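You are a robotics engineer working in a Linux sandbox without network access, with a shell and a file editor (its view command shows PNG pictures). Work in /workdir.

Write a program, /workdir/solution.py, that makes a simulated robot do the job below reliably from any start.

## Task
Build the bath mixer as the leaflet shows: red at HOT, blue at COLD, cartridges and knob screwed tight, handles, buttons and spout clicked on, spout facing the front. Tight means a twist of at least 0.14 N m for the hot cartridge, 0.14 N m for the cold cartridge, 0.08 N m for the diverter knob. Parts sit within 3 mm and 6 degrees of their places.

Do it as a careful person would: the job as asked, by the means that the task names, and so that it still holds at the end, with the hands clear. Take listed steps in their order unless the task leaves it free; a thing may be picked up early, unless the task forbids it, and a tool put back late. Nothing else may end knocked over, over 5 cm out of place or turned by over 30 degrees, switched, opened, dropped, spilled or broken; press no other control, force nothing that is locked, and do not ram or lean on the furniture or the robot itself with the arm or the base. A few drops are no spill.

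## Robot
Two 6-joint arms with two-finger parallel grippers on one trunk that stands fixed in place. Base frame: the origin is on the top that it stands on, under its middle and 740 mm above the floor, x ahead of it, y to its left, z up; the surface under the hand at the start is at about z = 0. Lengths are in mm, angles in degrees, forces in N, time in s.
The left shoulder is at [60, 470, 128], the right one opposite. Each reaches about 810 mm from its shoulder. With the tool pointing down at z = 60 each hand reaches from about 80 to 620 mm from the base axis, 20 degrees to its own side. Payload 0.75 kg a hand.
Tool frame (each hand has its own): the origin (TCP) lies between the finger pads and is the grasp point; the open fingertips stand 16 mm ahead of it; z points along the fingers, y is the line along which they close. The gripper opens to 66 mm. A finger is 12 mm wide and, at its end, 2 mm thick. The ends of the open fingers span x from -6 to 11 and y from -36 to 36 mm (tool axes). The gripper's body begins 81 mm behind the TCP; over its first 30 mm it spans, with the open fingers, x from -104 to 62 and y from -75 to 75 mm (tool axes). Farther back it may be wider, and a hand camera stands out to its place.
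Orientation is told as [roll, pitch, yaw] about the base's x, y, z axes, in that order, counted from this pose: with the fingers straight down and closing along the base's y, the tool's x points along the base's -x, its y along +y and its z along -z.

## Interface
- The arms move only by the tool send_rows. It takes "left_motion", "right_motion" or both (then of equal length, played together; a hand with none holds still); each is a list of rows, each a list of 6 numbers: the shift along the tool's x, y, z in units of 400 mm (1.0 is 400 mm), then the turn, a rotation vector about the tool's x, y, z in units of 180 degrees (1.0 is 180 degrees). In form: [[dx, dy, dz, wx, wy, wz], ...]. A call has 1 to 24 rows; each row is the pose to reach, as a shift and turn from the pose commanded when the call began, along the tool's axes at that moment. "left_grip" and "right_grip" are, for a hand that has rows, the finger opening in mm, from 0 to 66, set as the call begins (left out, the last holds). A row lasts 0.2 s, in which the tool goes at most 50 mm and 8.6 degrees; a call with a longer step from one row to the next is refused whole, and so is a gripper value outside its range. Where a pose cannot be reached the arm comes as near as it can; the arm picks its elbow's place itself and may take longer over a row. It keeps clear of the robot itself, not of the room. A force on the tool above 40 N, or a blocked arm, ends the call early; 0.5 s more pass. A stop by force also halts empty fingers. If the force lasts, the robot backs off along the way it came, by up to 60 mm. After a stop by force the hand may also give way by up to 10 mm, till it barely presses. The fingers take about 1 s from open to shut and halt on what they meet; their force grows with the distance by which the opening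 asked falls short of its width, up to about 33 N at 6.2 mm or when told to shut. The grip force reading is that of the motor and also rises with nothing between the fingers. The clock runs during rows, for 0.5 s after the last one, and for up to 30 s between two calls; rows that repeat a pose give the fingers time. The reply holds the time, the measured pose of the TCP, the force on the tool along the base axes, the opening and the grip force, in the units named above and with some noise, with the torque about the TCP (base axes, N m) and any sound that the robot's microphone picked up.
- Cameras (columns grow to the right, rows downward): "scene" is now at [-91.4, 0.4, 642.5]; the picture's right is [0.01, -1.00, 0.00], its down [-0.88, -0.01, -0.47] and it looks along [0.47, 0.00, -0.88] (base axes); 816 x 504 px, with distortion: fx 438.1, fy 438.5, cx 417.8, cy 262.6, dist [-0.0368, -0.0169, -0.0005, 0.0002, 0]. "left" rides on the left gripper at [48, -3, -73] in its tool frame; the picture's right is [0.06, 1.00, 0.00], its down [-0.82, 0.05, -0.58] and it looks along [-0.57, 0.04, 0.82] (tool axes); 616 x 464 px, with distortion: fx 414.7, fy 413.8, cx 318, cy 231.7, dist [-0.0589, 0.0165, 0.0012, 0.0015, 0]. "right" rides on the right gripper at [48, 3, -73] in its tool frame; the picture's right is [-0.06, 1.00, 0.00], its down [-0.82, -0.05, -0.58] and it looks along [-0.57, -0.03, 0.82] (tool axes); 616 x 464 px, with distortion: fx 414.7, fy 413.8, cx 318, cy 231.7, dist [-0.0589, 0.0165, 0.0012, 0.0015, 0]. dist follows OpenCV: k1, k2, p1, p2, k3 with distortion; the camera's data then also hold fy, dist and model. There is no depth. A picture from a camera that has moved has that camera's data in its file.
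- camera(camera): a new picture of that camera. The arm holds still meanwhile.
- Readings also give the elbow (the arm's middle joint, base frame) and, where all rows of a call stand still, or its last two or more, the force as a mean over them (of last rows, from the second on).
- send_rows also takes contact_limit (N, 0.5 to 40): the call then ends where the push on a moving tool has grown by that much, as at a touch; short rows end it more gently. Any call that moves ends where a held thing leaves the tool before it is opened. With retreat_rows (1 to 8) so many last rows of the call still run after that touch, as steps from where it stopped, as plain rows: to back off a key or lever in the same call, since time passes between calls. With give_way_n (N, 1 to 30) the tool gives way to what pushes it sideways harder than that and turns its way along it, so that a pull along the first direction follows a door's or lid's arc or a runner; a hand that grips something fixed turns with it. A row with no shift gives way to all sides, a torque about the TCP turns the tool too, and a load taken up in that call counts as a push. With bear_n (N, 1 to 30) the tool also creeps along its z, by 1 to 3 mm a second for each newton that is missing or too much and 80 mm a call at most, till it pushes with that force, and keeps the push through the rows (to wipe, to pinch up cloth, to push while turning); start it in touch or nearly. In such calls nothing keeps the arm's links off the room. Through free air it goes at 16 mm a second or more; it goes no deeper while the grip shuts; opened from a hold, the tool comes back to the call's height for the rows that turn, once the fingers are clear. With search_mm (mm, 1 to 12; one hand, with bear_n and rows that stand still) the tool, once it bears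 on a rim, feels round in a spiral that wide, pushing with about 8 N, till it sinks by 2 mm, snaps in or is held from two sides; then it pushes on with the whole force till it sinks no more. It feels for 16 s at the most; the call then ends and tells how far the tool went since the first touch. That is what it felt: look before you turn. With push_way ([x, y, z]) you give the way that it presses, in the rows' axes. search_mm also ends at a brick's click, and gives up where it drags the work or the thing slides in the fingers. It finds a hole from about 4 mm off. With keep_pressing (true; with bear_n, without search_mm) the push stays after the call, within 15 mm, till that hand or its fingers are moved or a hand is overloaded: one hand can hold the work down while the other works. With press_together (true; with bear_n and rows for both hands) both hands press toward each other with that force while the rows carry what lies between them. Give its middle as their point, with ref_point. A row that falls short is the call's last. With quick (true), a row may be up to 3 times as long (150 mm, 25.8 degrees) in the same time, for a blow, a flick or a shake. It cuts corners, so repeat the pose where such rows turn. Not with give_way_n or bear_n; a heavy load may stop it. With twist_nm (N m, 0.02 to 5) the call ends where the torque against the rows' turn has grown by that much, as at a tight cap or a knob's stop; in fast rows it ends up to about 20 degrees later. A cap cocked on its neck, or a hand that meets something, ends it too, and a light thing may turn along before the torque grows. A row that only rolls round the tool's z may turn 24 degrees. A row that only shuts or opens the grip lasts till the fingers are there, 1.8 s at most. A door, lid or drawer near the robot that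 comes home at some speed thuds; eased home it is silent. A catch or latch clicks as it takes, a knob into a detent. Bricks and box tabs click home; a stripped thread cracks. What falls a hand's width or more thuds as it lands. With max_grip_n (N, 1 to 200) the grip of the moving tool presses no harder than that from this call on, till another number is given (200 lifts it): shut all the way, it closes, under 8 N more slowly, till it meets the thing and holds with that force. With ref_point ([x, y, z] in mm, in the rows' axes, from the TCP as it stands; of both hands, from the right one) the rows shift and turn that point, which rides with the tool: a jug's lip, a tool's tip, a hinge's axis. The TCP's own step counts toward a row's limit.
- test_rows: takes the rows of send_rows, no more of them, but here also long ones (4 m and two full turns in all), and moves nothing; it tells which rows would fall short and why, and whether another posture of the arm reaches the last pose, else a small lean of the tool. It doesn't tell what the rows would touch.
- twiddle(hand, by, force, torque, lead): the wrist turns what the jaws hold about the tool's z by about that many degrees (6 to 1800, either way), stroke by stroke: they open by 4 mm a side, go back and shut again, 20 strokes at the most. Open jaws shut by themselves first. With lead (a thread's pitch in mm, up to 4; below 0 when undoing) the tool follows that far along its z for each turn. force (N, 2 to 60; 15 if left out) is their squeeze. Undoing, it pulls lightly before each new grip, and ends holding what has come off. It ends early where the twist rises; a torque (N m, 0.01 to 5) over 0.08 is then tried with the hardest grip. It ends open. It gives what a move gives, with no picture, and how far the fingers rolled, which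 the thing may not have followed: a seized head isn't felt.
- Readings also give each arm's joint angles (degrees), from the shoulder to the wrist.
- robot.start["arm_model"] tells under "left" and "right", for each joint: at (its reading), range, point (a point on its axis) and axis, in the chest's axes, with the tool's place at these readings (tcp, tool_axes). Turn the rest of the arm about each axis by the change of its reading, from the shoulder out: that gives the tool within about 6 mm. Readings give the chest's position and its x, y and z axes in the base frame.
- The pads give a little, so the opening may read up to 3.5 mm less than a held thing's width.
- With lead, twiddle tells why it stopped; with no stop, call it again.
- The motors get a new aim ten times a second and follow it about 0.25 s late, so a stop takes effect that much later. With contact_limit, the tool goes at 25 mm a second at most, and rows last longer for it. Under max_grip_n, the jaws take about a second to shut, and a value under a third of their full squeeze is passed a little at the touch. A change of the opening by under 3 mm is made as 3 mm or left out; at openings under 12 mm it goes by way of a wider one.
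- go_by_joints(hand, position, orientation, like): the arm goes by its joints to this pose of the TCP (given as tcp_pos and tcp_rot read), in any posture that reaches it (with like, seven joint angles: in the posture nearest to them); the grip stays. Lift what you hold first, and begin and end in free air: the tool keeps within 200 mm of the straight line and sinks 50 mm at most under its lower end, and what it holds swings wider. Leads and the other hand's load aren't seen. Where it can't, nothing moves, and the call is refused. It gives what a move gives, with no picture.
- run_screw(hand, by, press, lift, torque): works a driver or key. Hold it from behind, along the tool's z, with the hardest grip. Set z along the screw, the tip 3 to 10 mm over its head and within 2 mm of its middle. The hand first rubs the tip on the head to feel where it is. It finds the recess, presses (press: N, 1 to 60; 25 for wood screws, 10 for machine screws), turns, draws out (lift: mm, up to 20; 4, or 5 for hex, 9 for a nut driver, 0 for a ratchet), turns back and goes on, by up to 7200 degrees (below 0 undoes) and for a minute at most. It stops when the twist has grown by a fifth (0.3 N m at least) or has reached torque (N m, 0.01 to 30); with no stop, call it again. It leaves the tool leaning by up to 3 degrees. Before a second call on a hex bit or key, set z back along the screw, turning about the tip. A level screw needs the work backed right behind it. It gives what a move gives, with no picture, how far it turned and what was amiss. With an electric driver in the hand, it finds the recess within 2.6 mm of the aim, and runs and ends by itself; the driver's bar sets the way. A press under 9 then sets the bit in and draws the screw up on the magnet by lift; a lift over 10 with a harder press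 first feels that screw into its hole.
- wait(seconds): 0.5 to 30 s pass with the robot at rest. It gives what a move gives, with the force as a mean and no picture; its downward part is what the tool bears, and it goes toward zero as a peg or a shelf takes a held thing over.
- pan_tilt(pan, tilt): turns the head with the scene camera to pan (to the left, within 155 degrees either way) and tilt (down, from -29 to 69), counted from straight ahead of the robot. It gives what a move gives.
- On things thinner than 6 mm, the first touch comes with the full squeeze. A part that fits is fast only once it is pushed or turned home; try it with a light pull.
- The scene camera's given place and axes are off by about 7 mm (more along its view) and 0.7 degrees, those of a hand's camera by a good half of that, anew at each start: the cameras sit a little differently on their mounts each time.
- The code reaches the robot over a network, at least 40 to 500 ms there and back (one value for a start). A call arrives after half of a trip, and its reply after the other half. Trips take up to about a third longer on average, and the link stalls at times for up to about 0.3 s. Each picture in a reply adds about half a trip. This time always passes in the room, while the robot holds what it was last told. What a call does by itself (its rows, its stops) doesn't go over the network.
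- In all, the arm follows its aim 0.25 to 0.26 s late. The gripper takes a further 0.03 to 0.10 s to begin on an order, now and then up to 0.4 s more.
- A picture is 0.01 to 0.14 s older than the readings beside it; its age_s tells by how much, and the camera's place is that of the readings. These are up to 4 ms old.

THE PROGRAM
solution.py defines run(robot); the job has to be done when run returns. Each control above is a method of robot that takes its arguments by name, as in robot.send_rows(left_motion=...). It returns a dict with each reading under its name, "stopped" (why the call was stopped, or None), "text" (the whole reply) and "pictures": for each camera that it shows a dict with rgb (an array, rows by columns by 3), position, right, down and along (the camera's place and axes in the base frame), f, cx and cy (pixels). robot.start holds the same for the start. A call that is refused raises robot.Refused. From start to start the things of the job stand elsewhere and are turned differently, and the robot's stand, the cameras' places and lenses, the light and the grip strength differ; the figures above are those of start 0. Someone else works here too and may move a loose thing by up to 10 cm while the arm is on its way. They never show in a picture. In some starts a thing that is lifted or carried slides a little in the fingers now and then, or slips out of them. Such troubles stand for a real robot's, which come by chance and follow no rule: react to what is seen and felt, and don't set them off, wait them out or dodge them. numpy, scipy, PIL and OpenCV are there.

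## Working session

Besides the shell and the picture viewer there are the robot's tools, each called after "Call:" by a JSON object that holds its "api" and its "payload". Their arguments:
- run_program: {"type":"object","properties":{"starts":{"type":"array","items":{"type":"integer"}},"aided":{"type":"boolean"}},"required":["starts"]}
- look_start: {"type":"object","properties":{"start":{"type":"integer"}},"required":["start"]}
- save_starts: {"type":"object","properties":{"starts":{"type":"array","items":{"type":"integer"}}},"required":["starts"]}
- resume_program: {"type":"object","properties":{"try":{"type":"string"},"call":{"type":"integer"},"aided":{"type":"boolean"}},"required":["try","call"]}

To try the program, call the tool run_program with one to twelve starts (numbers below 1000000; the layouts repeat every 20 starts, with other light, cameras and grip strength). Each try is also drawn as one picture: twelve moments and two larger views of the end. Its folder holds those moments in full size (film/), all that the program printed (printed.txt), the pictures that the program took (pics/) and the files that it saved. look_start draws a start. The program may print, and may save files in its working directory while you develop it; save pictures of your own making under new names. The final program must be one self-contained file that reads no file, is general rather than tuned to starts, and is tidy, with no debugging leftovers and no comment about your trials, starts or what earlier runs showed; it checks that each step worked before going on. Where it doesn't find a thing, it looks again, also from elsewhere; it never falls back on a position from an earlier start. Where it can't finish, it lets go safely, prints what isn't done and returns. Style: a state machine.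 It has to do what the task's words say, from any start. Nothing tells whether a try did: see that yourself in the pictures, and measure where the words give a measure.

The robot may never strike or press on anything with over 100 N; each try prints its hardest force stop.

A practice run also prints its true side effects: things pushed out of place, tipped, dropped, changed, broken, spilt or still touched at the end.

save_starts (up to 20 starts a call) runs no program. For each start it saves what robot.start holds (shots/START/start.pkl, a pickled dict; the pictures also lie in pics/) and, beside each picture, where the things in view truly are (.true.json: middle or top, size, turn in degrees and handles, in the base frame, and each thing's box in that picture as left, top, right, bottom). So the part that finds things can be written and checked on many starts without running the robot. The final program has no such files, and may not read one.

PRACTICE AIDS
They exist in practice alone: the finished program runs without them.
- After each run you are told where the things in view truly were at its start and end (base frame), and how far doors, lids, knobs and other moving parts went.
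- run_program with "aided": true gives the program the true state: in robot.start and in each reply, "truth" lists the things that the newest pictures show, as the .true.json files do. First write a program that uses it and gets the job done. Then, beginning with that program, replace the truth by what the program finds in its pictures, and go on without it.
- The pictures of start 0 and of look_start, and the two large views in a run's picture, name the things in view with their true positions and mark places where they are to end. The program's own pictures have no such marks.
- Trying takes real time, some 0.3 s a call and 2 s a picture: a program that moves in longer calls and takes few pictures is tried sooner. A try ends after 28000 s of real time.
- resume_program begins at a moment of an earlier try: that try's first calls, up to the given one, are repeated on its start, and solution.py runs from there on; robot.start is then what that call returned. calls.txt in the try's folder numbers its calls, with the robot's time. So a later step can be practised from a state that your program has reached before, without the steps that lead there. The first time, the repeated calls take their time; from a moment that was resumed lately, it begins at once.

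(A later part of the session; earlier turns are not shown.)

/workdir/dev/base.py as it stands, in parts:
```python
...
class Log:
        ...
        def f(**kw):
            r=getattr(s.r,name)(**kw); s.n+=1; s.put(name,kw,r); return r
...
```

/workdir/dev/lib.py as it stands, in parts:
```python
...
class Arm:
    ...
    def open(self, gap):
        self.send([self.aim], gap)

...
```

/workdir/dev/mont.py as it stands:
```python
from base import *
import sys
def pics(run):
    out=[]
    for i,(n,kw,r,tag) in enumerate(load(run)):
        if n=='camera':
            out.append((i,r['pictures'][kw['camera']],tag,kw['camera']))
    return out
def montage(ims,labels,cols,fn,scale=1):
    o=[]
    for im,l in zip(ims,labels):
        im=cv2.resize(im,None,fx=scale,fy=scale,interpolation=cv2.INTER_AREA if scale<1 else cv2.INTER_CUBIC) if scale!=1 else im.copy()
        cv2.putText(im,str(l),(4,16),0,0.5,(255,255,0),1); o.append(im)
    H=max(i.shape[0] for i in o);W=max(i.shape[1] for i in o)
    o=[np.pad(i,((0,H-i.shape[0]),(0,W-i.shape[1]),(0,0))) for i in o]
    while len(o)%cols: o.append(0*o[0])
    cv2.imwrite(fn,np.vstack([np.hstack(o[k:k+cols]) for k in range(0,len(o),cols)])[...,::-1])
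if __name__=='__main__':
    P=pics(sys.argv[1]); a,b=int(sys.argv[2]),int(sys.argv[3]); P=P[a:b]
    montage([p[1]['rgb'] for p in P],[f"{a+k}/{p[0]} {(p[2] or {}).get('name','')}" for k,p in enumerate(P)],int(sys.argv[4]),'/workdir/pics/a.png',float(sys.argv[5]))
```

```bash
cd /workdir/dev; cat src/40_arm.py src/50_table.py
```

```text
# ---------------------------------------------------------------- an arm with its gripper and camera

# Corners of the finger on the tool's +y side, from the plane that it closes to: the near and far
# end of the tip, the tip's outer corner, and one point each up its outer and its far edge.
FINGER = np.array([[8.3, 0.07, 16], [-1.47, -0.13, 15.6], [8.3, 1.7, 16], [14.45, 15.2, -15], [-23.6, 6.05, -45]])
OPEN = 66.0
TIPS = 16.0             # the fingertips are this far ahead of the TCP
HOVER = 11.0            # the hand looks last from this far over where it will touch
JOINT_LOW = np.array([-170, -95, 25, -100, 8, -173])
JOINT_HIGH = np.array([170, 66, 168, 100, 120, 173])

# The room that a hand takes: its fingers' cross sections (z, x from, x to, thickness) and its body.
FINGER_SECTIONS = np.array([[16, -2, 9, 2], [-15, -13, 15, 16], [-45, -24, 21, 27], [-81, -35, 28, 40]])
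FINGER_SKIN = np.array([[x, y, z] for a, b in zip(FINGER_SECTIONS, FINGER_SECTIONS[1:])
                        for z, low, high, thickness in np.linspace(a, b, 5)
                        for x in np.linspace(low, high, 4) for y in (0, thickness)])
HAND = [Box(Pose([0, 0, -96]), (40, 75, 15)), Box(Pose([-52, 0, -111]), (52, 34, 30)),
        Box(Pose([50, 0, -86]), (15, 24, 25)), Rod([0, 0, -111], [0, 0, -225], 42)]
HAND_SKIN = np.vstack([solid.skin(22) for solid in HAND])


def fingers(gap):
    return [(FINGER + [0, gap / 2, 0]) * [1, side, 1] for side in (1, -1)]


def finger_outline(gap):
    curves = []
    for near, far, outer, outer_up, far_up in fingers(gap):
        curves += [line(near, far, 10, 0.12), line(near, outer, 2, 0.35),
                   line(outer, outer_up, 24, 0.04), line(far, far_up, 24, 0.04)]
    return np.vstack(curves)


class Chain:
    """The arm's kinematics; joints are heading, shoulder, elbow, forearm roll, wrist, tool roll."""

    def __init__(self, model, chest):
        points = np.array(model["point"], float)
        upper = points[3] - points[1]
        self.shoulder = points[1] + np.round(chest)
        self.upper, self.fore = norm(upper), norm(points[5] - points[3])
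        self.hand = norm(model["tcp"] - points[5])
        self.crook = angle_between(upper, Z) * np.sign(upper @ np.cross(model["axis"][1], Z)) - model["at"][1]

    def forward(self, q):
        plane = rotation(q[0] * Z)
        upper, fore = plane @ rotation((q[1] + self.crook) * Y), plane @ rotation((q[1] + q[2]) * Y)
        R = fore @ rotation(q[3] * Z) @ rotation(q[4] * Y) @ rotation(q[5] * Z)
        return Pose(self.shoulder + self.upper * upper[:, 2] + self.fore * fore[:, 2] + self.hand * R[:, 2], R)

    def points(self, q):
        """The elbow, the wrist and the TCP."""
        elbow = self.shoulder + self.upper * rotation(q[0] * Z) @ rotation((q[1] + self.crook) * Y) @ Z
        return np.vstack([elbow, self.forward(q)([-self.hand * Z, 0 * Z])])

    def links(self, q):
        """The upper arm and the forearm."""
        elbow, wrist, _ = self.points(q)
        return [Rod(self.shoulder, elbow, 50), Rod(elbow, wrist, 38)]

    def levers(self, q):
        """For each joint, in m, the levers of weights at the elbow, the wrist and the TCP."""
        heights = self.points(q)[:, 2]
        return np.array([heights - self.points(q + step)[:, 2] for step in 0.1 * np.eye(6)]) / np.radians(100)

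    def inverse(self, pose):
        """The joints for a pose, with the elbow up; out of reach, those of the stretched arm."""
        wrist = pose.p - self.hand * pose.R[:, 2] - self.shoulder
        cosine = (wrist @ wrist - self.upper ** 2 - self.fore ** 2) / (2 * self.upper * self.fore)
        bend = np.arccos(np.clip(cosine, -1, 1))
        raised = np.arctan2(self.fore * np.sin(bend), self.upper + self.fore * np.cos(bend))
        shoulder = angle_between(wrist, Z) - np.degrees(raised) - self.crook
        elbow = np.degrees(bend) + self.crook
        rest = (rotation(heading(wrist) * Z) @ rotation((shoulder + elbow) * Y)).T @ pose.R
        return np.array([heading(wrist), shoulder, elbow, heading(rest[:, 2]),
                         angle_between(rest[:, 2], Z), heading([-rest[2, 0], rest[2, 1]])])


# What may be wrong in an arm's readings, and by about how much: the zeros of the joints, the place
# and lean of the shoulder, the place and lean of the camera on the hand.
ERRORS = np.array([0.9, 0.3, 0.3, 2.5, 2.5, 3.0, 8, 8, 1.5, 0.3, 0.3, 0.4, 0.2, 0.7, 0.25, 0.25])

# The soft joints: the arm's weights at the elbow, the wrist and the TCP in N, how far each joint
# gives to a N m, and how far it trails its command, by itself and as a share of its sag.
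WEIGHTS = np.array([7.5, 5.3, 3.2])
GIVE = np.array([0.45, 0.19, 0.21, 0.6, 0.3, 0.5])
PLAY, LOADED_PLAY = np.array([0.1, 0.3, 0.2, 0.09, 0.13, 0.1]), 0.48
LEVER = np.radians([450, 500, 380, 200, 200, 40])       # mm at the fingertips to a degree


class Arm:
    """One arm. Poses going in and out are true ones, as far as the calibration knows them."""

    def __init__(self, robot, side):
        self.robot, self.side = robot, side
        self.chain = Chain(robot.start["arm_model"][side], robot.start["chest position"])
        self.errors = np.zeros(len(ERRORS))
        self.sightings = []
        self.barred = []                # joints at which the arm would meet the robot's own body
        self.sounds = ""
        self.note(robot.start)
        self.sense = np.zeros(6)        # which way each joint went last
        self.aim = self.command(self.q)
        self.mount, self.mount_support = Pose(), 0.0
        self.fit_mount(View(robot.start["pictures"][side]))

    def note(self, reply):
        self.reply = reply
        roll, pitch, yaw = reply[self.side + "_tcp_rot"]
        axes = rotation(yaw * Z) @ rotation(pitch * Y) @ rotation(roll * X) @ DOWN
        self.q = self.chain.inverse(Pose(reply[self.side + "_tcp_pos"], axes))
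        self.gap = reply[self.side + "_finger_gap"]
        self.twist = reply[self.side + "_moment"][2]
        self.push = reply[self.side + "_wrist_force"][2]
        self.sounds += "".join(line for line in reply.get("text", "").splitlines() if line.startswith("heard"))

    # ---- the camera and the calibration

    def fit_mount(self, view):
        """Finds the camera's place on the hand from the fingers in its picture; the clearest picture counts."""
        view.pose = self.chain.forward(self.q).inv() @ view.pose
        edges = finger_outline(self.gap)
        guesses = [Pose(depth * unit(view.eye)) for depth in range(-20, 21, 2)]
        for guess in search(view, lambda eye: edges[edges[:, 2] > 0], guesses, 55, keep=8):
            fit = refine(view, lambda eye: edges, guess, (3, 3, 4), 0.25, (), (8, 6, 3, 2), Pose(), view.eye)
            if fit.support >= self.mount_support:
                self.mount, self.mount_support = fit.pose.inv() @ view.pose, fit.support

    def look(self):
        view = View(self.robot.camera(camera=self.side)["pictures"][self.side])
        if not self.sightings:
            self.fit_mount(view)
        self.place_view(view)
        return view

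    def place_view(self, view):
        view.pose = self.mount
        covered = np.zeros((view.height, view.width), np.uint8)
        share = np.linspace(0, 1, 12)[:, None]
        for side, (near, far, outer, outer_up, far_up) in zip((1, -1), fingers(self.gap)):
            edge = view.project(np.vstack([far_up + (far - far_up) * share, near,
                                           outer + (outer_up - outer) * share * 1.25]))
            beyond = view.width / 2 + side * view.width
            edge = np.vstack([edge, [beyond, edge[-1, 1]], [beyond, 2 * view.height],
                              [edge[0, 0], 2 * view.height]])
            cv2.fillPoly(covered, [np.round(edge).astype(np.int32)], 1)
        view.clear = cv2.dilate(covered, np.ones((9, 9), np.uint8)) == 0
        view.pose = self.tool @ self.camera(self.errors)

    def base(self, errors):
        return Pose(errors[6:9]).turned(rotation([*errors[9:11], 0]), self.chain.shoulder)

    def actual(self, q, errors=None):
        errors = self.errors if errors is None else errors
        return self.base(errors) @ self.chain.forward(q + errors[:6])

    def camera(self, errors):
        """The camera's pose on the tool."""
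        return Pose(errors[11:14], rotation([*errors[14:16], 0])) @ self.mount

    def joints(self, pose):
        """The readings that the joints give when the tool truly is at the pose."""
        return self.chain.inverse(self.base(self.errors).inv() @ pose) - self.errors[:6]

    @property
    def tool(self):
        return self.actual(self.q)

    def calibrate(self, fit, known):
        """Learns from a thing at a known pose, just fitted about its origin in a picture."""
        firmness = np.linalg.inv(np.linalg.inv(fit.information + 1e-6 * np.eye(6))
                                 + np.diag(np.repeat([0.5, 0.12], 3) ** 2))
        in_camera = (self.tool @ self.camera(self.errors)).inv() @ fit.pose
        self.sightings.append((self.q, in_camera, known, np.linalg.cholesky(firmness).T))

        def misses(scaled):
            out = [scaled]
            for q, seen, there, weight in self.sightings:
                pose = self.actual(q, scaled * ERRORS) @ self.camera(scaled * ERRORS) @ seen
                miss = weight @ np.r_[pose.p - there.p, rotation_vector(pose.R @ there.R.T)]
                out.append(miss / (1 + miss @ miss / 25) ** 0.25)
            return np.concatenate(out)

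        self.errors = least_squares(misses, self.errors / ERRORS, max_nfev=8).x * ERRORS

    # ---- the room that it needs

    def allows(self, q):
        barred = any(np.all(np.abs(q - other) < [6, 4, 3, 10, 7, 20]) for other in self.barred)
        return bool(np.all((q > JOINT_LOW) & (q < JOINT_HIGH))) and not barred

    def reaches(self, pose):
        return self.allows(self.joints(pose))

    def clears_body(self, pose):
        """Asks the robot whether the arm, if it has to fold up for this pose, keeps clear of its own shoulder."""
        q = self.joints(pose)
        if q[2] > 125 and "no clear posture" in self.robot.test_rows(**self.motion([q + [0, 0, 1, 0, 0, 0]]))["text"]:
            self.barred.append(q)
        return self.allows(q)

    def solids(self):
        both = Box(Pose([0, 0, -32]), (25, self.gap / 2 + 25, 48))
        return self.chain.links(self.q) + [solid.at(self.tool) for solid in HAND + [both]]

    def room(self, q, gap, solids, load=None):
        """The distance to each solid at these joints; the hand's body keeps a margin of its own."""
        tool = self.actual(q)
        finger = FINGER_SKIN + [0, gap / 2, 0]
        near = np.vstack([finger, finger * [1, -1, 1]] + ([] if load is None else [load]))
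        far = np.vstack([tool(HAND_SKIN), self.chain.links(q)[1].skin(60)])
        return np.minimum(gaps(tool(near), solids), gaps(far, solids) - 6)

    # ---- moving

    def motion(self, aims):
        """The argument that commands the joints of aims, one row each."""
        start = self.chain.forward(self.aim).inv()
        steps = [start @ self.chain.forward(q) for q in aims]
        return {self.side + "_motion": [np.r_[step.p / 400, rotation_vector(step.R) / 180].tolist() for step in steps]}

    def send(self, aims, grip=None, **options):
        """Tells whether the call ran to its end."""
        if grip is not None:
            options[self.side + "_grip"] = float(np.clip(grip, 0, OPEN))
        self.note(self.robot.send_rows(**self.motion(aims), **options))
        self.aim = self.q.copy() if self.reply["stopped"] else aims[-1]
        return not self.reply["stopped"]

    def rows(self, start, end, pace=44.0):
        """Aims that lead from start to end in steps that a row can make."""
        jump = self.chain.forward(start).inv() @ self.chain.forward(end)
        turn = np.abs(end - start)
        turns = turn[5] / 22 if turn[:5].max() < 1e-6 else max(norm(rotation_vector(jump.R)), turn.max()) / 7.5
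        return list(np.linspace(start, end, int(max(norm(jump.p) / pace, turns)) + 2)[1:])

    def command(self, q, push=0.0):
        """The aim that brings the joints to q, against sag and play, and makes the tool push straight down."""
        sag = GIVE * (self.chain.levers(q) @ (WEIGHTS - [0, 0, push]))
        return q - sag + self.sense * (PLAY + LOADED_PLAY * np.abs(sag))

    def lead(self, path, pace=44.0, push=0.0):
        """Runs the joints along a path, which begins about where they are. Tells whether they were not stopped."""
        aims = [self.aim]
        for last, q in zip(path, path[1:]):
            self.sense = np.where(np.abs(q - last) * LEVER > 0.15, np.sign(q - last), self.sense)
            aims += self.rows(aims[-1], self.command(q, push), pace)
        aims.append(aims[-1])
        return all(self.send(aims[k:k + 24]) for k in range(1, len(aims), 24))

    def follow(self, path, pace=44.0):
        """Leads through free air, where the end of the move tells what the command truly is."""
        free = self.lead([self.q, *path], pace)
        if free:
            self.aim = self.command(self.q)
        return free

    def straight(self, start, end, spacing=24.0):
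        """The path of the joints on a straight line between two poses."""
        count = int(max(norm(end.p - start.p) / spacing, norm(rotation_vector(end.R @ start.R.T)) / 6)) + 1
        return [self.joints(start.toward(end, share)) for share in np.arange(1, count + 1) / count]

    def move(self, pose, spacing=24.0):
        return self.follow(self.straight(self.tool, pose, spacing))

    def settle(self, pose, sideways=0.8, along=1.5, tries=6):
        """Corrects till the fingertips are that near their place (a little less in the last tries) or blocked."""
        for count in range(tries):
            tips = self.tool(TIPS * Z)
            miss, ease = pose.inv()(tips) - TIPS * Z, max(1, (count + 2) / 4)
            if norm(miss[:2]) < sideways * ease and abs(miss[2]) < along * ease:
                break
            # The play of a joint that has to turn back is made up for only in part, so that it does not overshoot.
            self.sense = self.sense * np.where((self.joints(pose) - self.q) * LEVER * self.sense < -0.15, 0.6, 1)
            self.aim = self.command(self.q)
            self.move(pose, 10)
            if norm(miss) > max(4, 4 * norm(self.tool(TIPS * Z) - tips)):
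                break

    def height(self, pose):
        return self.tool.p[2] - pose.p[2]

    def line_up(self, pose, touch):
        """Comes down in small steps till it is right over the pose, a little higher than touch."""
        if self.height(pose) > touch + HOVER + 6:
            self.move(pose.shifted((touch + HOVER + 2) * Z), 8)
        for _ in range(7):
            if norm((self.tool(TIPS * Z) - pose(TIPS * Z))[:2]) < 0.6 and self.height(pose) < touch + 8:
                break
            self.move(pose.shifted(max(self.height(pose) - 3, touch + 4) * Z), 3)
        #D dev('lined up', self.tool.p - pose.p - touch * Z)

    def bear(self, pose, down, push):
        """Goes slowly down the plumb line of a pose, with about that push where it is in touch."""
        level = pose.shifted(self.height(pose) * Z)
        return self.lead([self.joints(level), self.joints(level.shifted(-down * Z))], 3.0, push)

    def lower(self, pose, touch=0.0, most=9.0):
        """Goes down to a pose, most gently about the height touch, or till it has to push more than most."""
        push = 0.0
        while (height := self.height(pose)) > 0.5 and push <= most:
            down = min(height + 1, 7 if height < touch - 4 else 4)
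            if not self.bear(pose, down, push):
                break
            #D dev('lowered', self.tool.p - pose.p, push, self.push)
            if height - self.height(pose) < down / 3:
                push += 4.5

    def relax(self, droop=0.6, push=0.0):
        """Leaves only that push in the command, and that share of what makes up for the play on the way down."""
        self.sense = np.array([0, droop, droop, 0, 0, 0])
        self.lead([self.q, self.q], push=push)

    def seek(self, pose):
        """Pushes lightly, feeling round for a hole, and goes down in it to the height of the pose."""
        if self.send([self.aim] * 3, bear_n=10, search_mm=4, push_way=(-Z @ self.tool.R).tolist()):
            # Only a stop takes back what the search has added to the command.
            self.send(self.rows(self.aim, self.joints(self.tool.shifted(-12 * Z)) - self.q + self.aim, 1.5),
                      contact_limit=0.5)
        #D dev_reply(self)
        self.lower(pose.shifted((self.tool.p - pose.p) * [1, 1, 0]), np.inf)

    def roll(self, by, **options):
        return self.send(self.rows(self.aim, self.aim + [0, 0, 0, 0, 0, by]), **options)

    def open(self, gap):
        self.send([self.aim], gap)

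    def shut(self, force=200):
        self.send([self.aim], 0, max_grip_n=force)
        self.pause()

    def pause(self):
        self.send([self.aim] * 3)
# ---------------------------------------------------------------- what is known of the table

TOP = Box(Pose([300, 0, -50]), (1000, 1000, 50))
POLE = [Rod.post(50, 0, 60), Rod([0, 0, 0], [-105, 0, 500], 36)]
SHOULDER = [Rod.post(105, 0, 22), Rod.post(64, 0, 85), Rod.post(52, 0, 165)]
LEAST_SCORE, CLEAR_SCORE = 0.3, 0.41


class Table:
    """The body with what is mounted on it, the loose things, and what stands in the way."""

    def __init__(self, arms):
        self.place_robot(arms)
        self.leaflet = []
        self.body = Pose()
        self.mounted = {}           # by step, with poses in the body's frame
        self.loose = []
        self.carried = []
        self.refuted = []           # sightings that a closer look did not bear out
        self.spilt = False          # a part has fallen; it may lie anywhere and any way up
        self.wary = False           # only a clear sighting of it counts

    def place_robot(self, arms):
        shifts = [arm.base(arm.errors)(arm.chain.shoulder) - arm.chain.shoulder for arm in arms]
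        self.fixtures = [solid.at(Pose(np.mean(shifts, axis=0) * [1, 1, 0])) for solid in POLE]
        for arm, shift in zip(arms, shifts):
            self.fixtures += [solid.at(Pose((arm.chain.shoulder + shift) * [1, 1, 0])) for solid in SHOULDER]

    def note_spill(self):
        self.spilt = self.wary = True

    def forget_all(self):
        """A false sighting may be what hides a missing part."""
        self.loose, self.refuted, self.spilt, self.wary = [], [], True, False

    def assembly(self):
        solids = [PLATE] + BODY_SOLIDS + [solid for thing in self.mounted.values() for solid in thing.solids]
        return [solid.at(self.body) for solid in solids]

    def labels(self):
        return [label.at(self.body) for label in LABELS]

    def assembly_outline(self, eye):
        things = list(self.mounted.values())
        curves = [seen_past(body_outline(eye), [solid for thing in things for solid in thing.solids], eye)]
        for thing in things:
            others = BODY_SOLIDS + [solid for other in things if other is not thing for solid in other.solids]
            curves.append(seen_past(placed(thing.shape.outline(thing.pose.inv()(eye)), thing.pose), others, eye))
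        return np.vstack(curves)

    def solids(self, without=None):
        return ([TOP] + self.fixtures + self.leaflet + self.assembly()
                + [solid for thing in self.loose if thing is not without for solid in thing.solids])

    def note_leaflet(self, view):
        if leaflet := find_leaflet(view):
            self.leaflet = [BOARD.at(leaflet), STAND.at(leaflet)]

    def all_of(self, *shapes):
        return [thing for thing in self.loose if thing.shape in shapes]

    def drop(self, thing):
        self.loose = [other for other in self.loose if other is not thing]

    def missing(self, shape):
        known = self.loose + self.carried + list(self.mounted.values())
        return STOCK[shape] - sum(thing.shape is shape for thing in known)

    def levels(self, shape, points, fallen):
        """The level that a shape would rest on at these points; nan where it cannot be."""
        points = points * [1, 1, 0] + 5 * Z
        inside = np.abs(points[:, :2] - [330, 0]) < [390, 680 if self.spilt else 600]
        levels = np.where(inside.all(1), 0.0, np.nan)
        for solid in self.fixtures + self.leaflet:
            levels[solid.distance(points) < 2] = np.nan
        levels[PLATE.at(self.body).distance(points) < 0] = PLATE_TOP if self.spilt else np.nan
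        for block in self.all_of(*NESTS):
            top = block.shape.height if self.spilt else np.nan
            levels[block.solids[0].distance(points) < 0] = top if fallen else NESTS[block.shape].get(shape, top)
        return levels

    def rested(self, thing):
        """A thing's pose, raised out of what it stands on if it has been measured too low."""
        level = np.nan_to_num(self.levels(thing.shape, thing.middle[None], thing.fallen)[0])
        sunk = level - thing.pose(thing.shape.hull)[:, 2].min()
        return thing.pose.shifted(sunk * Z) if 0 < sunk < 6 else thing.pose

    def sight(self, view, shape, fallen=False):
        """All that might be a thing of this shape in the picture."""
        screens = self.fixtures + self.leaflet + self.assembly() + view.screens
        if shape not in NESTS:
            screens = screens + [block.solids[0] for block in self.all_of(*NESTS)]
        if shape is SPOUT and not fallen:
            nests = [block.pose @ Pose.upright([0, 0, 0], end) @ SPOUT_NEST
                     for block in self.all_of(SPOUT_BLOCK) for end in (0, 180)]
            return [fit_thing(view, shape, [nest], 14, screens, turn=(1, 1, 4)) for nest in nests]
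        lies = [rotation(vector) for vector in shape.fallen] if fallen else [np.eye(3)]
        rest = view.without(self.leaflet + self.assembly()[1:] + self.labels() + [
            solid for thing in self.loose if thing.shape not in NESTS for solid in thing.solids])
        return [thing for paint in shape.paints if lies
                for thing in spot(rest, shape, paint, lies, lambda at: self.levels(shape, at, fallen), screens)]

    def admit(self, sighted):
        """Takes the best of the sighted things into the stock, as far as they are missing."""
        for thing in sorted(sighted, key=lambda thing: -thing.score):
            others = self.assembly()[1:] + [solid for other in self.loose for solid in other.solids
                                            if thing.fallen or thing.shape not in NESTS.get(other.shape, ())]
            least = CLEAR_SCORE if self.wary and thing.shape not in (SPOUT, *NESTS) else LEAST_SCORE
            known = any(old.shape is thing.shape and norm(old.middle - thing.middle) < 12
                        for old in self.refuted + self.loose)
            hull = thing.pose(thing.shape.hull)
            fits_in = gaps(np.vstack([hull, (hull + thing.solids[0].middle) / 2]), others).min() > -4
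            if thing.score > least and self.missing(thing.shape) > 0 and fits_in and not known:
                self.loose.append(thing)

    def survey(self, view, shapes=tuple(STOCK), thorough=True):
        """Adds the missing things that the picture shows: blocks first, upright before fallen."""
        parts = [shape for shape in shapes if shape not in NESTS]
        rounds = [(parts, [False, True])] if self.spilt else [(parts, [False])] + [(parts, [True])] * thorough
        for kinds, ways in [(NESTS, [False])] + rounds:
            self.admit([thing for shape in kinds if self.missing(shape) > 0
                        for fallen in ways for thing in self.sight(view, shape, fallen)])

    def confirm(self, view):
        """Forgets the things whose places the picture shows to be empty."""
        for thing in list(self.loose):
            screens = self.solids(thing)[1:] + view.screens
            whole = outline_at(view, thing.shape.outline, thing.pose)
            shown = view.shows(view.project(seen_past(whole, screens, view.eye)[:, :3]))
            if shown.sum() > 0.7 * len(whole) and fit_thing(view, thing.shape, [thing.pose], 8, screens).score < 0.2:
                self.drop(thing)

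    def nest_of(self, spout):
        """The block that the spout stands in, if any; that tells at which end the block has its hole."""
        for block in self.all_of(SPOUT_BLOCK):
            for pose in (block.pose, block.pose @ Pose.upright([0, 0, 0], 180)):
                if norm(pose(SPOUT_NEST.p) - spout.pose.p) < 25 and not spout.fallen:
                    block.pose = pose
                    return block
        return None

    def likeliest_lie(self, view, seen, middle, reach, screens):
        """The thing as it was seen or, if that fits better, lying another way."""
        shape, fits = seen.shape, []
        bottom = seen.pose(shape.hull)[:, 2].min()
        for tip in (0 * Y, *shape.fallen) if shape.fallen else ():
            level = bottom if bottom > PLATE_TOP + 20 else self.levels(shape, middle[None], norm(tip) > 0)[0]
            if np.isfinite(level):
                guesses = guesses_at(view, shape, rotation(tip), level, shape.middle, view.project(middle))
                fits.append(fit_thing(view, shape, guesses, reach, screens, (6, 6, 3), (2, 2, 8), keep=5))
        #D dev('lies', seen.pose.tilt, seen.merit, *['%.0f:%.2f' % (fit.pose.tilt, fit.merit) for fit in fits])
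        for rival in sorted(fits, key=lambda fit: -fit.merit):
            # Two lies may have most of their outline in common; what tells them apart counts again.
            lead = rival.fit.support_beyond(seen.fit) - seen.fit.support_beyond(rival.fit)
            if rival.merit + (lead if abs(rival.pose.tilt - seen.pose.tilt) > 25 else -0.12) > seen.merit:
                seen = rival
        return seen

    def update(self, view, thing, reach, least=0.4):
        """Finds a thing within reach of its place in a hand's picture. Tells whether it is there."""
        shape, pose = thing.shape, thing.pose
        span = 4 if reach < 10 else 10 if shape.period in (0, 90, 180, 360) else shape.period / 2
        count = round(span / min(8, 300 / shape.span)) if shape.period or thing.fallen else 0
        turns = [rotation(k * span / max(count, 1) * Z) for k in range(-count, count + 1)]
        block = self.nest_of(thing) if shape is SPOUT else None
        if block and self.update(view, block, reach + 6, 0.3):
            # The block shows better where the spout stands than the spout itself, which may lean in it.
            foot = Pose.upright(block.pose(SPOUT_NEST.p), pose.yaw)
            guesses, reach, slack = [foot.turned(turn, foot.p) for turn in turns], 2, ((0.7, 0.7, 0.5), (2, 2, 6))
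        else:
            guesses = [pose.turned(turn, thing.middle).shifted(up * Z) for turn in turns for up in (-3, 0, 3)]
            slack = ((6, 6, 3),)
        nested = NESTS.get(shape, ())
        screens = self.leaflet + self.assembly() + view.screens + [
            solid for other in self.loose if other is not thing and other.shape not in nested for solid in other.solids]
        seen = fit_thing(view, shape, guesses, reach, screens, *slack, keep=5)
        #D dev('seen', seen.pose.p - pose.p, wrap(seen.pose.yaw - pose.yaw), seen.support, seen.score, seen.redness)
        if reach > 10 and not block:
            seen = self.likeliest_lie(view.without(self.labels()), seen, thing.middle, reach, screens)
        if seen.support < least or reach > 10 and seen.merit < 1.5 * least:
            return False
        thing.pose = Pose.upright(seen.pose.p, seen.pose.yaw) if not seen.fallen and not block else seen.pose
        thing.note_colour(seen.redness)
        for block in self.all_of(*NESTS) if thing.fallen else ():
            if gaps(thing.pose(shape.hull), block.solids).min() < 35:
                self.update(view, block, min(reach, 12), 0.3)
        return True
```

```bash
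cd /workdir/dev; sed -n 1,260p src/60_planning.py; cat devhooks.py hv.py build.py; sed -n 838,882p ../runs/066_start363/calls.txt | tr '\n' ';'
```

```text
# ---------------------------------------------------------------- planning

PAD_MIDDLE = 12.0       # the jaws bear on a part this far ahead of the TCP
HANDY_SPOT = np.array([200, 0, 0])      # in easy reach of both arms
EASY_COST = 10.0        # a plan with no more awkwardness than this is taken at once
RELAY_COST = 14.0       # setting a part down on the way is worth this much awkwardness


def seated(shape, axes, slide=0.0):
    """The tool's pose in a part's frame, when it has these axes and the part sits well between its pads."""
    return Pose((shape.tips + TIPS - PAD_MIDDLE + slide) * Z, axes) @ Pose([-shape.seat, 0, -PAD_MIDDLE])


def grasp(shape, yaw, lean, slide=0.0):
    """A grip in which the tool leans about the line along which the jaws close."""
    return seated(shape, rotation(yaw * Z) @ DOWN @ rotation(lean * Y), slide)


def grasp_yaws(thing):
    shape = thing.shape
    if 20 < thing.pose.tilt < 160 and shape is not HANDLE:
        level = heading(np.cross(Z, thing.pose.R.T @ Z)) - 90
        return [level, level + 180]
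    if shape is SPOUT:
        return [shape.jaws + offset for offset in (0, -9, 9, -12, 12)]
    return shape.jaws + np.arange(0, 360, shape.period or 15)


def stages(thing):
    """The tilts at which a thing may be set down, best first. A hand can tip it by little more than 90 degrees."""
    return [90, 180] if thing.pose.tilt > 120 else [0, 8, thing.pose.tilt] if thing.fallen else [0]


def holds(thing, tilt):
    """The leans and slides of the grips in which a thing may be brought to that tilt, best first."""
    now = thing.pose.tilt if thing.fallen else 0
    leans = [lean for lean in range(-175, 181, 5) if max(abs(abs(lean) - now), abs(abs(lean) - tilt)) < 56]
    ideal = 0 if thing.shape is HANDLE and tilt < 20 else (now + tilt) / 2      # the spokes leave little room to lean
    slides = (-5, -7) if now > 120 else (0, 12, 24) if thing.shape is SPOUT and now else (0,)
    return [(lean, slide) for slide in slides for lean in sorted(leans, key=lambda lean: abs(abs(lean) - ideal))[:15]]


def opening(shape):
    return min(shape.width + 20, OPEN)


def backed_off(arm, thing, tool):
    """The tool drawn back till the fingertips are clear of the thing, leaning as the arm's reach demands."""
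    local = tool.inv()(thing.pose(thing.shape.hull))
    between = local[np.abs(local[:, 0]) < 30, 2]
    back = max(TIPS - between.min(initial=TIPS) + HOVER, 0)
    tool = tool @ Pose(-back * Z)
    axis = unit(np.cross(Z, arm.chain.shoulder - tool.p))
    leaning = (tool.turned(rotation(lean * axis), tool(TIPS * Z)) for lean in np.arange(0, back / 6, 1.5))
    return next((pose for pose in leaning if arm.reaches(pose)), tool)


def aloft(arm, pose, level, radius=1e3):
    """The pose raised to that level and drawn toward the shoulder till it is within reach and radius."""
    pose = pose.shifted(max(level - pose.p[2], 0) * Z)
    inward = (arm.chain.shoulder - pose.p) * [1, 1, 0]
    for drawn in np.arange(max(norm(inward) - radius, 0), max(norm(inward) - 200, 1), 8):
        if arm.reaches(pose.shifted(unit(inward) * drawn)):
            return pose.shifted(unit(inward) * drawn)
    return pose


def overlook(arm, thing, grip):
    """An upright pose that has the whole thing in the camera's view: turned like that grip, or else outward."""
    axes, points = (thing.pose @ grip).R, thing.pose(thing.shape.hull)
    level = points[:, 2].max() + 60 + thing.shape.span / 3
    outward = rotation(heading(thing.middle - arm.chain.shoulder) * Z) @ DOWN
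    for axes in [rotation(turn * Z) @ turn_onto(axes[:, 2], -Z) @ axes for turn in (0, -10, 10)] + [outward]:
        overhang = max(((points - thing.middle) @ axes[:, 0]).max() - 25, 0)
        pose = Pose(thing.middle * [1, 1, 0] + overhang * axes[:, 0] + level * Z, axes)
        if arm.reaches(pose):
            break
    return aloft(arm, pose, level)


def awkwardness(arm, poses, gap, solids):
    """How near the arm comes to its limits and to other things at these poses; inf if too near."""
    joints = np.array([arm.joints(pose) for pose in poses])
    if not all(arm.allows(q) for q in joints) or abs(joints[0, 5]) > 169:
        return np.inf
    room = np.min([arm.room(q, gap, solids) for q in joints[:2]], axis=0)
    if room.min() < 0.5:
        return np.inf
    crowding, roll = np.maximum(12 - room[1:], 0), abs(joints[0, 5])
    stretch = max(40 - joints[:, 2].min(), 0) / 3 + max(28 - joints[-1, 2], 0)
    return (0.1 * (crowding ** 2).max() + roll / 70 + max(roll - 163, 0) + stretch
            + max(joints[:, 2].max() - 148, 0) / 2 + max(joints[:, 4].max() - 110, 0) / 3)


@dataclass
class Plan:
    """How to move a thing: grip is the tool in its frame, target its pose when it is down."""
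    arm: Arm
    thing: Thing
    grip: Pose
    target: Pose
    cost: float
    step: Step = None       # none if it only goes to another place on the table
    gap: float = 0.0        # the opening of the jaws, if they only drag it


def cheapest(plans):
    return min((plan for plan in plans if plan and plan.cost < np.inf), key=lambda plan: plan.cost, default=None)


class Planner:
    """Chooses the arm, the grip and the way for moving one thing."""

    def __init__(self, table, arms):
        self.table, self.arms = table, arms

    def lift(self, thing):
        """How far a thing has to go straight up before it is free."""
        plumb = thing.middle * [1, 1, 0] + np.arange(0, 160, 2)[:, None] * Z
        under = np.min([solid.distance(plumb) for solid in self.table.solids(thing)], axis=0) < 2
        return max(plumb[under, 2].max() - thing.pose(thing.shape.hull)[:, 2].min(), 0) + 12

    def pick_cost(self, arm, thing, grip, pose):
        tool, there = pose @ grip, Thing(thing.shape, pose)
        poses = [tool, backed_off(arm, there, tool), tool.shifted(28 * Z)]
        return awkwardness(arm, poses, opening(thing.shape), self.table.solids(thing) + there.solids)

    def put_cost(self, arm, thing, grip, target, rise):
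        tool, there = target.shifted(1.5 * Z) @ grip, Thing(thing.shape, target)
        poses = [tool, backed_off(arm, there, tool), tool.shifted(rise * Z)]
        return awkwardness(arm, poses, thing.shape.width + 14, self.table.solids(thing))

    def best_pick(self, arm, thing, lean, slide=0.0):
        grips, pose = [grasp(thing.shape, yaw, lean, slide) for yaw in grasp_yaws(thing)], self.table.rested(thing)
        return min(((self.pick_cost(arm, thing, grip, pose), grip) for grip in grips), key=lambda pair: pair[0])

    def fitting(self, arm, thing, grip, step, cost=0.0):
        """The best of the equal ways in which a part in this grip can go onto the body."""
        plans = []
        for yaw in np.arange(0, 360, thing.shape.period if step.clicks and thing.shape.period else 20):
            target = self.table.body @ Pose.upright([*step.at, step.rest], yaw)
            put = self.put_cost(arm, thing, grip, target, step.over + HOVER - step.rest)
            # The camera, which looks along the tool's -x, is best turned to the middle of the body.
            put += 2 + 2 * (target @ grip).R[:, 0] @ unit((self.table.body([*PORTS["hub"], step.rest]) - target.p))
            if step.twist:
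                put += max(arm.joints(target @ grip)[5] + 20, 0) / 40
            plans.append(Plan(arm, thing, grip, target, cost + put, step))
        return cheapest(plans)

    def finishes(self, step, thing, picked):
        """The best plan to mount a part, either picked where it is or as if it stood at hand."""
        shape, best = thing.shape, None
        for lean in sorted(range(-16, 17, 2), key=abs):
            price = abs(lean) * (2.0 if step.twist or shape is HANDLE else 0.7)
            for arm in self.arms:
                pick, grip = self.best_pick(arm, thing, lean) if picked else (0, grasp(shape, shape.jaws, lean))
                if price + pick < (best.cost if best else np.inf):
                    best = cheapest([best, self.fitting(arm, thing, grip, step, price + pick)])
        return best

    def mounting(self, step, thing):
        """The plan that brings a part onto the body or, failing that, to a better place."""
        finish = self.finishes(step, thing, False)
        direct = None if thing.fallen else self.finishes(step, thing, True)
        patience = np.inf if thing.shape is SPOUT else RELAY_COST * (1 + 2 * thing.moves)
        if not finish or direct and direct.cost < finish.cost + patience:
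            return direct
        best = None
        for tilt, price in zip(stages(thing), (0, 2, 10)):
            if thing.fallen and abs(tilt - thing.pose.tilt) < 30:
                price += 2 * RELAY_COST * thing.moves       # such a move only gains room, and once should do
            for hold in holds(thing, tilt):
                for arm in self.arms:
                    cost, grip = self.best_pick(arm, thing, *hold)
                    if price + cost + 1 < (best.cost if best else np.inf):
                        relay = self.relay(arm, thing, grip, tilt, None if thing.fallen else finish, price + cost)
                        best = cheapest([best, relay])
                if best and (best.cost < EASY_COST or not thing.fallen):
                    return best
        return best or direct

    def relay(self, arm, thing, grip, tilt, finish=None, cost=0.0):
        """Sets a part down at that tilt, for the arm of the finishing plan or else for the same arm."""
        if thing.shape is SPOUT and tilt < 20:
            return self.nesting(arm, thing, grip, cost)
        jaws = grip.R[:, 1]
        lie = rotation(np.copysign(tilt, np.cross(Z, grip.R[:, 2]) @ jaws) * jaws)
        spots = [spot for spot in self.free_spots(thing, finish.target.p * [1, 1, 0] if finish else thing.middle)
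                 if all(norm((spot - a.chain.shoulder)[:2]) < 545 for a in (arm, finish.arm if finish else arm))]
        best = None
        for rank, spot in enumerate(spots[:12] + spots[12:140:8]):
            price = cost + rank / 2 + (self.handiness(finish, spot) if finish else 0)
            for yaw in np.arange(0, 360, 30) if price < np.inf else ():
                there = Thing(thing.shape, thing.shape.resting(rotation(yaw * Z) @ lie).shifted(spot))
                total = price + self.put_cost(arm, thing, grip, there.pose, 20)
                if total < (best.cost if best else np.inf) and not finish:
                    total += self.next_pick_cost(arm, thing, there)
                best = cheapest([best, Plan(arm, thing, grip, there.pose, total)])
            if best and best.cost < cost + 10:
                break
        return best

    def nesting(self, arm, thing, grip, cost):
        """Stands the spout in its block, if possible with its outlet on the post."""
        plans = []
        for block in self.table.all_of(SPOUT_BLOCK):
            others = self.table.solids(block)[1:] if thing in self.table.carried else self.table.assembly()
            for yaw in np.arange(-180, 180, 15):
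                target = block.pose @ Pose.upright([*NESTING.at, NESTING.rest], yaw)
                if gaps(target(SPOUT.hull), others).min() > 15:
                    put = self.put_cost(arm, thing, grip, target, NESTING.over + HOVER) + 16 * (yaw != 0)
                    put += 6 * ((target @ grip).R[2, 0] < -0.3)     # from under the hand the camera sees little
                    plans.append(Plan(arm, thing, grip, target, cost + put, NESTING))
        return cheapest(plans)

    def free_spots(self, thing, near):
        """Places on the table with room for a thing and a hand, those on its way first."""
        spots = np.mgrid[110:520:20, -400:401:20, 10:11].reshape(3, -1).T.astype(float)
        room = np.min([solid.distance(spots) for solid in self.table.solids(thing)[1:]], axis=0) - thing.shape.span / 2
        spots, room = spots[room > 22] * [1, 1, 0], room[room > 22]
        way = np.linalg.norm(spots - thing.pose.p, axis=1) / 2 + np.linalg.norm(spots - near, axis=1)
        return spots[np.argsort(way + 4 * np.maximum(50 - room, 0))]

    def handiness(self, finish, spot):
        """What it would cost to pick the thing from that spot for the finishing plan."""
        return min(self.pick_cost(finish.arm, finish.thing, finish.grip, Pose.upright(spot, yaw))
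                   for yaw in np.arange(0, 360, 30))

    def next_pick_cost(self, arm, thing, there):
        """What it would cost to pick the thing from there for its next stage."""
        lean, slide = holds(there, stages(there)[0])[0] if there.shape is not HANDLE else (there.pose.tilt / 2, 0)
        return min(self.pick_cost(arm, thing, grasp(thing.shape, yaw, sign * lean, slide), there.pose)
                   for yaw in grasp_yaws(there)[::1 + len(grasp_yaws(there)) // 8] for sign in (1, -1))

    def dragging(self, thing):
        """The plan that draws a thing away from what it lies against, by whatever part of it the jaws have room for."""
        solids, points = self.table.solids(thing), np.vstack([solid.skin(5) for solid in thing.solids])

        def crowding(way):
            shortfall = [np.maximum(20 - gaps(points + share * way, solids[1:]), 0) for share in (0.3, 0.6, 1)]
            return np.sum(np.square(shortfall)) / 20 + norm(thing.middle + way - HANDY_SPOT)

        way, plans = min(corners(12, 45, 0), key=crowding), []
        for solid in thing.solids[::1 + len(thing.solids) // 6]:
            for yaw, lean in ((yaw, lean) for yaw in range(0, 360, 15) for lean in (0, -30, 30)):
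                tips = Pose([*solid.middle[:2], max(solid.middle[2] - 7, points[:, 2].min() + 4)],
                            rotation(yaw * Z) @ DOWN @ rotation(lean * Y))
                local = tips.inv()(points)
                across = local[np.abs(local[:, 0]) < 8, 1]
                tool = tips @ Pose([-3.4, (across.min() + across.max()) / 2, -TIPS])
                gap = min(np.ptp(across) + 11, OPEN)
                for arm in self.arms:
                    cost = gap / 8 + abs(lean) / 5 + awkwardness(arm, [tool, tool @ Pose(-40 * Z)], gap,
                                                                 solids + thing.solids)
                    if cost < np.inf:
                        cost += awkwardness(arm, [tool.shifted(way), tool.shifted(way + 30 * Z)], gap, solids)
                    plans.append(Plan(arm, thing, thing.pose.inv() @ tool, thing.pose.shifted(way), cost, gap=gap))
        return cheapest(plans)


import pickle as _pk, os as _os, json as _json, sys as _sys
_DEV={'robot':None,'file':None}
def _fmt(v):
    if isinstance(v,(float,np.floating)): return '%.2f'%v if abs(v)<3 else '%.1f'%v
    if isinstance(v,(np.ndarray,list)): return '['+' '.join('%.1f'%x for x in np.ravel(v))+']'
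    return str(v)
def dev(*a):
    r=_DEV['robot']
    if _DEV['file'] is None: _DEV['file']=open('dev.txt','w') if r is not None else _sys.stdout
    print(getattr(r,'n',0),*[_fmt(v) for v in a],file=_DEV['file'],flush=True)
def dev_reply(arm):
    r=arm.reply; dev('reply t',r['time_s'],r[arm.side+'_wrist_force'],arm.gap,' | '.join(l[:110] for l in r['text'].split('\n') if not l.startswith(('left_','right_','time_s','chest','head')) and 'allow a turn' not in l))
def dev_table(job):
    dev('table',job.table.body.p,' '.join('%s%d(%.0f,%.0f%s)'%(t.shape.name.split()[-1][:3],100*t.score,*t.pose.p[:2],',T%.0f'%t.pose.tilt if t.pose.tilt>10 else '') for t in job.table.loose),'MISSING',*[s.name for s in STOCK if job.table.missing(s)])
def dev_plan(job):
    plan=job.plan; dev('plan',plan.arm.side,plan.step and plan.step.name,plan.cost,plan.thing.pose.p,plan.target.p,plan.arm.joints(plan.thing.pose@plan.grip).round(),plan.arm.joints(plan.target@plan.grip).round(),'lean',angle_between(plan.grip.R[:,2],-Z),'tilt',plan.thing.pose.tilt,plan.target.tilt)
class _P(_pk.Pickler):
    def persistent_id(s,o):
        if o is _DEV['robot']: return 'robot'
        if isinstance(o,Shape): return o.name
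        if isinstance(o,Step): return 'step '+o.name
def dev_state(job,state):
    r=_DEV['robot']
    if r is None: return state
    dev('--',state.name,job.step.name if job.step else '','t',max(a.reply['time_s'] for a in job.arms))
    _os.makedirs('ck',exist_ok=True); _P(open('ck/%d_%s.ck'%(r.n,state.name),'wb')).dump((job.__dict__,state.name))
    return state
def dev_load(path,robot):
    steps=LEAFLET+[NESTING]
    class U(_pk.Unpickler):
        def persistent_load(s,k):
            if k=='robot': return robot
            if k.startswith('step '): return [t for t in steps if t.name==k[5:]][0]
            return [h for h in STOCK if h.name==k][0]
    d,state=U(open(path,'rb')).load(); job=Job.__new__(Job); job.__dict__.update(d); _upgrade(job); return job,State[state]
def dev_run(robot,resume=None,until=None):
    from base import Log
    robot=_DEV['robot']=Log(robot)
    if resume:
        job,state=dev_load(resume,robot); robot.n=int(_os.path.basename(resume).split('_')[0])
    else: job,state=Job(robot),State.SURVEY
    if until: job.steps=job.steps[until if isinstance(until,slice) else slice(until)]
    import builtins
    globals()['print']=lambda *a,**k:(builtins.print(*a,**k),None if k else dev('PRINT',*a))
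    job.run(state)

def _upgrade(job):
    d=job.__dict__; d.pop('step',None); d.pop('thing',None); d.setdefault('fast',False)
    t=job.table.__dict__
    if 'carried' not in t:
        t.update(carried=[],refuted=[],spilt=False)
        if job.plan: job.plan.step=job.step if job.plan.final else None
        if job.held is not None: job.table.loose.remove(job.thing); job.table.carried=[job.thing]
    if 'misses' not in d:
        d['misses']=0; d['placed']=False
    for a in job.arms: a.__dict__.setdefault('barred',[]); a.__dict__.setdefault('sounds',''); a.__dict__.setdefault('push',0); a.__dict__.setdefault('mount_support',1)
    d.setdefault('seat',job.plan.target.p[2]-(job.plan.step.rest-job.plan.step.home) if job.plan and job.plan.step else 0.0); d.setdefault('frictions',[])

    t.setdefault('wary',t['spilt']); job.table.place_robot(job.arms)
"""hv.py run call[,call..] [zoom] [crop]: hand pictures with the held/handled thing's outline as in the next checkpoint"""
from dv import *
import lib,glob,sys,os
lib._DEV['file']=open('/dev/null','w')
def ck_at(run,k,before=False):
    fs=sorted(glob.glob(run+'/ck/*.ck'),key=lambda f:(int(os.path.basename(f).split('_')[0]),os.path.getmtime(f)))
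    n=lambda f:int(os.path.basename(f).split('_')[0])
    return dev_load([f for f in fs if n(f)<k][-1] if before else [f for f in fs if n(f)>=k][0],None)[0]
def open_run(r):
    run=glob.glob('/workdir/runs/'+r+'*')[0]; return run,load(run),int(open(run+'/dev.txt').readline().split()[0])
if __name__=='__main__':
    run,L,n0=open_run(sys.argv[1]); ks=[int(k) for k in sys.argv[2].split(',')]; z=float(sys.argv[3]) if len(sys.argv)>3 else 1
    c=[int(int(v)*z) for v in sys.argv[4].split(',')] if len(sys.argv)>4 else [0,0,9999,9999]; ims=[]
    for k in ks:
        job=ck_at(run,k); a,v=hand_view(L,job,k,n0); pose=a.tool@job.held if job.held is not None else job.thing.pose
        v.rgb=((v.rgb/255.)**.75*255).astype(np.uint8)
        ims.append(draw(v,outline_at(v,job.thing.shape.outline,pose),z=z)[c[1]:c[3],c[0]:c[2]])
    montage(ims,ks,int(sys.argv[5]) if len(sys.argv)>5 else 2,'/workdir/pics/a.png',1)
"""build.py            -> lib.py
build.py final      -> self-contained solution.py
build.py dev [checkpoint|-] [until] -> solution.py stub running lib with dev hooks
build.py eN.py      -> stub + experiment"""
import glob,sys,os,re
d=os.path.dirname(os.path.abspath(__file__))
src='\n\n'.join(open(f).read() for f in sorted(glob.glob(d+'/src/*.py')))
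open(d+'/lib.py','w').write(src.replace('#D ','')+'\n\n'+open(d+'/devhooks.py').read())
head="import sys\nsys.path.insert(0,'/workdir/dev')\nfrom lib import *\n"
a=sys.argv[1:]+[None]*3
if a[0]=='final': open(d+'/../solution.py','w').write(re.sub(r'^ *#D .*\n','',src,flags=re.M))
elif a[0]=='dev':
    ck=None
    if a[1] and a[1]!='-': r,n=a[1].split(':'); ck=sorted(glob.glob(f'/workdir/runs/{r}*/ck/{n}*.ck'),key=os.path.getmtime)[0]; print(ck)
    open(d+'/../solution.py','w').write(head+f"def run(robot): dev_run(robot,{ck!r},{a[2]})\n")
elif a[0]: open(d+'/../solution.py','w').write(head+open(d+'/'+a[0]).read())
838 1398.3 s camera;839 1400.2 s send_rows;840 1401.3 s send_rows;841 1402.3 s send_rows;842 1403.4 s send_rows;843 1404.5 s send_rows;844 1405.5 s send_rows;845 1406.6 s send_rows;846 1408.8 s send_rows;847 1409.0 s camera;848 1410.6 s send_rows;849 1412.5 s send_rows;850 1413.7 s send_rows;851 1413.9 s camera;852 1416.6 s send_rows;853 1422.1 s send_rows;854 1424.1 s send_rows;855 1425.1 s send_rows;856 1425.3 s camera;857 1428.1 s send_rows;858 1428.3 s camera;859 1429.8 s send_rows;860 1432.1 s send_rows;861 1433.1 s send_rows;862 1434.2 s send_rows;863 1435.4 s send_rows;864 1436.7 s send_rows;865 1437.7 s send_rows;866 1438.8 s send_rows;867 1441.0 s send_rows;868 1443.2 s send_rows;869 1444.6 s send_rows;870 1444.8 s camera;871 1447.6 s send_rows;872 1447.7 s camera;873 1450.5 s send_rows;874 1451.3 s send_rows;875 1451.5 s camera;876 1454.6 s send_rows;877 1454.8 s camera;878 1456.5 s send_rows;879 1457.6 s send_rows;880 1459.8 s send_rows;881 1460.9 s send_rows;882 1461.9 s send_rows;
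```

```bash
cd /workdir/dev; export OMP_NUM_THREADS=1; python3 - <<'E'
import glob
d='/workdir/runs/066_start363'
cams=[l.split()[0] for l in open(d+'/calls.txt') if 'camera' in l]
num=lambda f:int(f.split('/')[-1].split('_')[0])
fs=sorted([f for f in glob.glob(d+'/pics/*.png')],key=num)
print(len(cams),len(fs),[f.split('/')[-1] for f in fs[:5]])
fs=fs[-len(cams):]
print([(c,num(f)) for c,f in zip(cams,fs) if 755<num(f)<940])
E
cat dv.py | head -60; cat ../runs/066_start363/pics/841_right.json; ls -d ../runs/0[56]*/ | wc -l; ls -d ../runs/*/ck | wc -l; df -h /workdir | tail -1
```

```text
282 285 ['000_scene.png', '000_left.png', '000_right.png', '007_scene.png', '011_left.png']
[('701', 758), ('706', 763), ('708', 765), ('716', 773), ('720', 777), ('728', 786), ('732', 790), ('735', 793), ('737', 795), ('747', 805), ('749', 807), ('761', 819), ('765', 824), ('770', 829), ('772', 831), ('778', 837), ('782', 841), ('786', 845), ('788', 847), ('793', 852), ('796', 855), ('798', 857), ('817', 877), ('826', 886), ('828', 888), ('836', 896), ('838', 898), ('847', 908), ('851', 912), ('856', 917), ('858', 919), ('870', 931), ('872', 933), ('875', 936), ('877', 938)]
from lib import *
import pickle, json, time
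from base import load
from mont import montage
np.set_printoptions(suppress=True,linewidth=200,precision=2)
class Fake:
    def __init__(s,st): s.start=st
def replay(run):
    """yields (index, arm, view, tag, truth) with the arm's state at each hand picture"""
    L=load(run); st=L[0][2]; arms={h:Arm(Fake(st),h) for h in('left','right')}
    for i,(n,kw,r,tag) in enumerate(L):
        if 'left_tcp_pos' in r:
            for a in arms.values(): a.note(r)
        if n=='camera' and kw['camera']!='scene':
            a=arms[kw['camera']]; v=View(r['pictures'][a.side]); a.place_view(v)
            yield i,a,v,tag or {},r.get('truth')
def draw(v,curve,col=(0,255,0),z=1,im=None):
    if im is None: im=cv2.resize(v.rgb,None,fx=z,fy=z,interpolation=cv2.INTER_CUBIC)
    uv=v.project(curve[:,:3]); uv=uv[v.shows(uv,0)]
    for p in (uv+.5)*z-.5: cv2.circle(im,(int(p[0]*16),int(p[1]*16)),12,col,-1,cv2.LINE_AA,4)
    return im
def truth_of(i):
    return json.load(open(f'/workdir/shots/{i}/pics/000_scene.true.json'))
def run_truth(run):
    out={}
    for n,kw,r,tag in load(run,False):
        for t in r.get('truth') or []:
            if not any(o['name']==t['name'] and norm(np.subtract(o['centre'],t['centre']))<15 for o in out.values()): out[len(out)]=t
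    return list(out.values())
def true_body(run):
    p=find_body(View([r for n,kw,r,t in load(run) if 'scene' in (r.get('pictures') or {})][-1 if 0 else 0]['pictures']['scene'])).pose.p
    return Pose([round((p[0]-20)/50)*50+20,round(p[1]/50)*50,0])
def things(i):
    return json.load(open(f'/workdir/shots/{i}/pics/000_scene.true.json'))['things']
def scene(i):
    return View(pickle.load(open(f'/workdir/shots/{i}/start.pkl','rb'))['pictures']['scene'])
def ortho(v,origin,ex,ey,x0,x1,y0,y1,s=9,gamma=.8):
    xs=np.arange(x0*s,x1*s)/s; ys=np.arange(y1*s,y0*s,-1)/s
    P=origin+xs[None,:,None]*ex+ys[:,None,None]*ey
    im=cv2.remap(((v.rgb/255.)**gamma*255).astype(np.uint8),v.project(P).astype(np.float32),None,cv2.INTER_CUBIC)
    step=5 if s>5 else 10
    for x in range(x0,x1):
        for y in range(y0,y1):
            if x%step==0 and y%step==0: cv2.drawMarker(im,(int((x-x0)*s),int((y1-y)*s)),(0,0,255) if x%(2*step) or y%(2*step) else (255,0,255),cv2.MARKER_CROSS,5)
            if x==x0 and y%(2*step)==0: cv2.putText(im,str(y),(0,int((y1-y)*s)+4),0,.4,(0,0,0))
            if y==y0 and x%(2*step)==0: cv2.putText(im,str(x),(int((x-x0)*s)-6,im.shape[0]-2),0,.4,(0,0,0))
    return im
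def hand_view(L,job,k,n0=0):
    """the hand picture at call k with the arm's state then"""
    j=k-n0
    while L[j][0]!='camera': j-=1
    a=[x for x in job.arms if x.side==L[j][1]['camera']][0]; i=j
    while 'left_tcp_pos' not in L[i][2]: i-=1
    a.note(L[i][2]); v=View(L[j][2]['pictures'][a.side]); a.place_view(v); return a,v
{"position": [357.2, -5.4, 228.1], "right": [-0.0519, -0.9975, 0.0465], "down": [-0.8301, 0.0689, 0.5533], "along": [-0.5552, -0.0098, -0.8317], "f": 414.7, "cx": 318.0, "cy": 231.7, "fy": 413.8, "dist": [-0.0589, 0.0165, 0.0012, 0.0015, 0], "model": "radial", "age_s": 0.115}86
141
/dev/vda        252G   16G   66G  19% /
```

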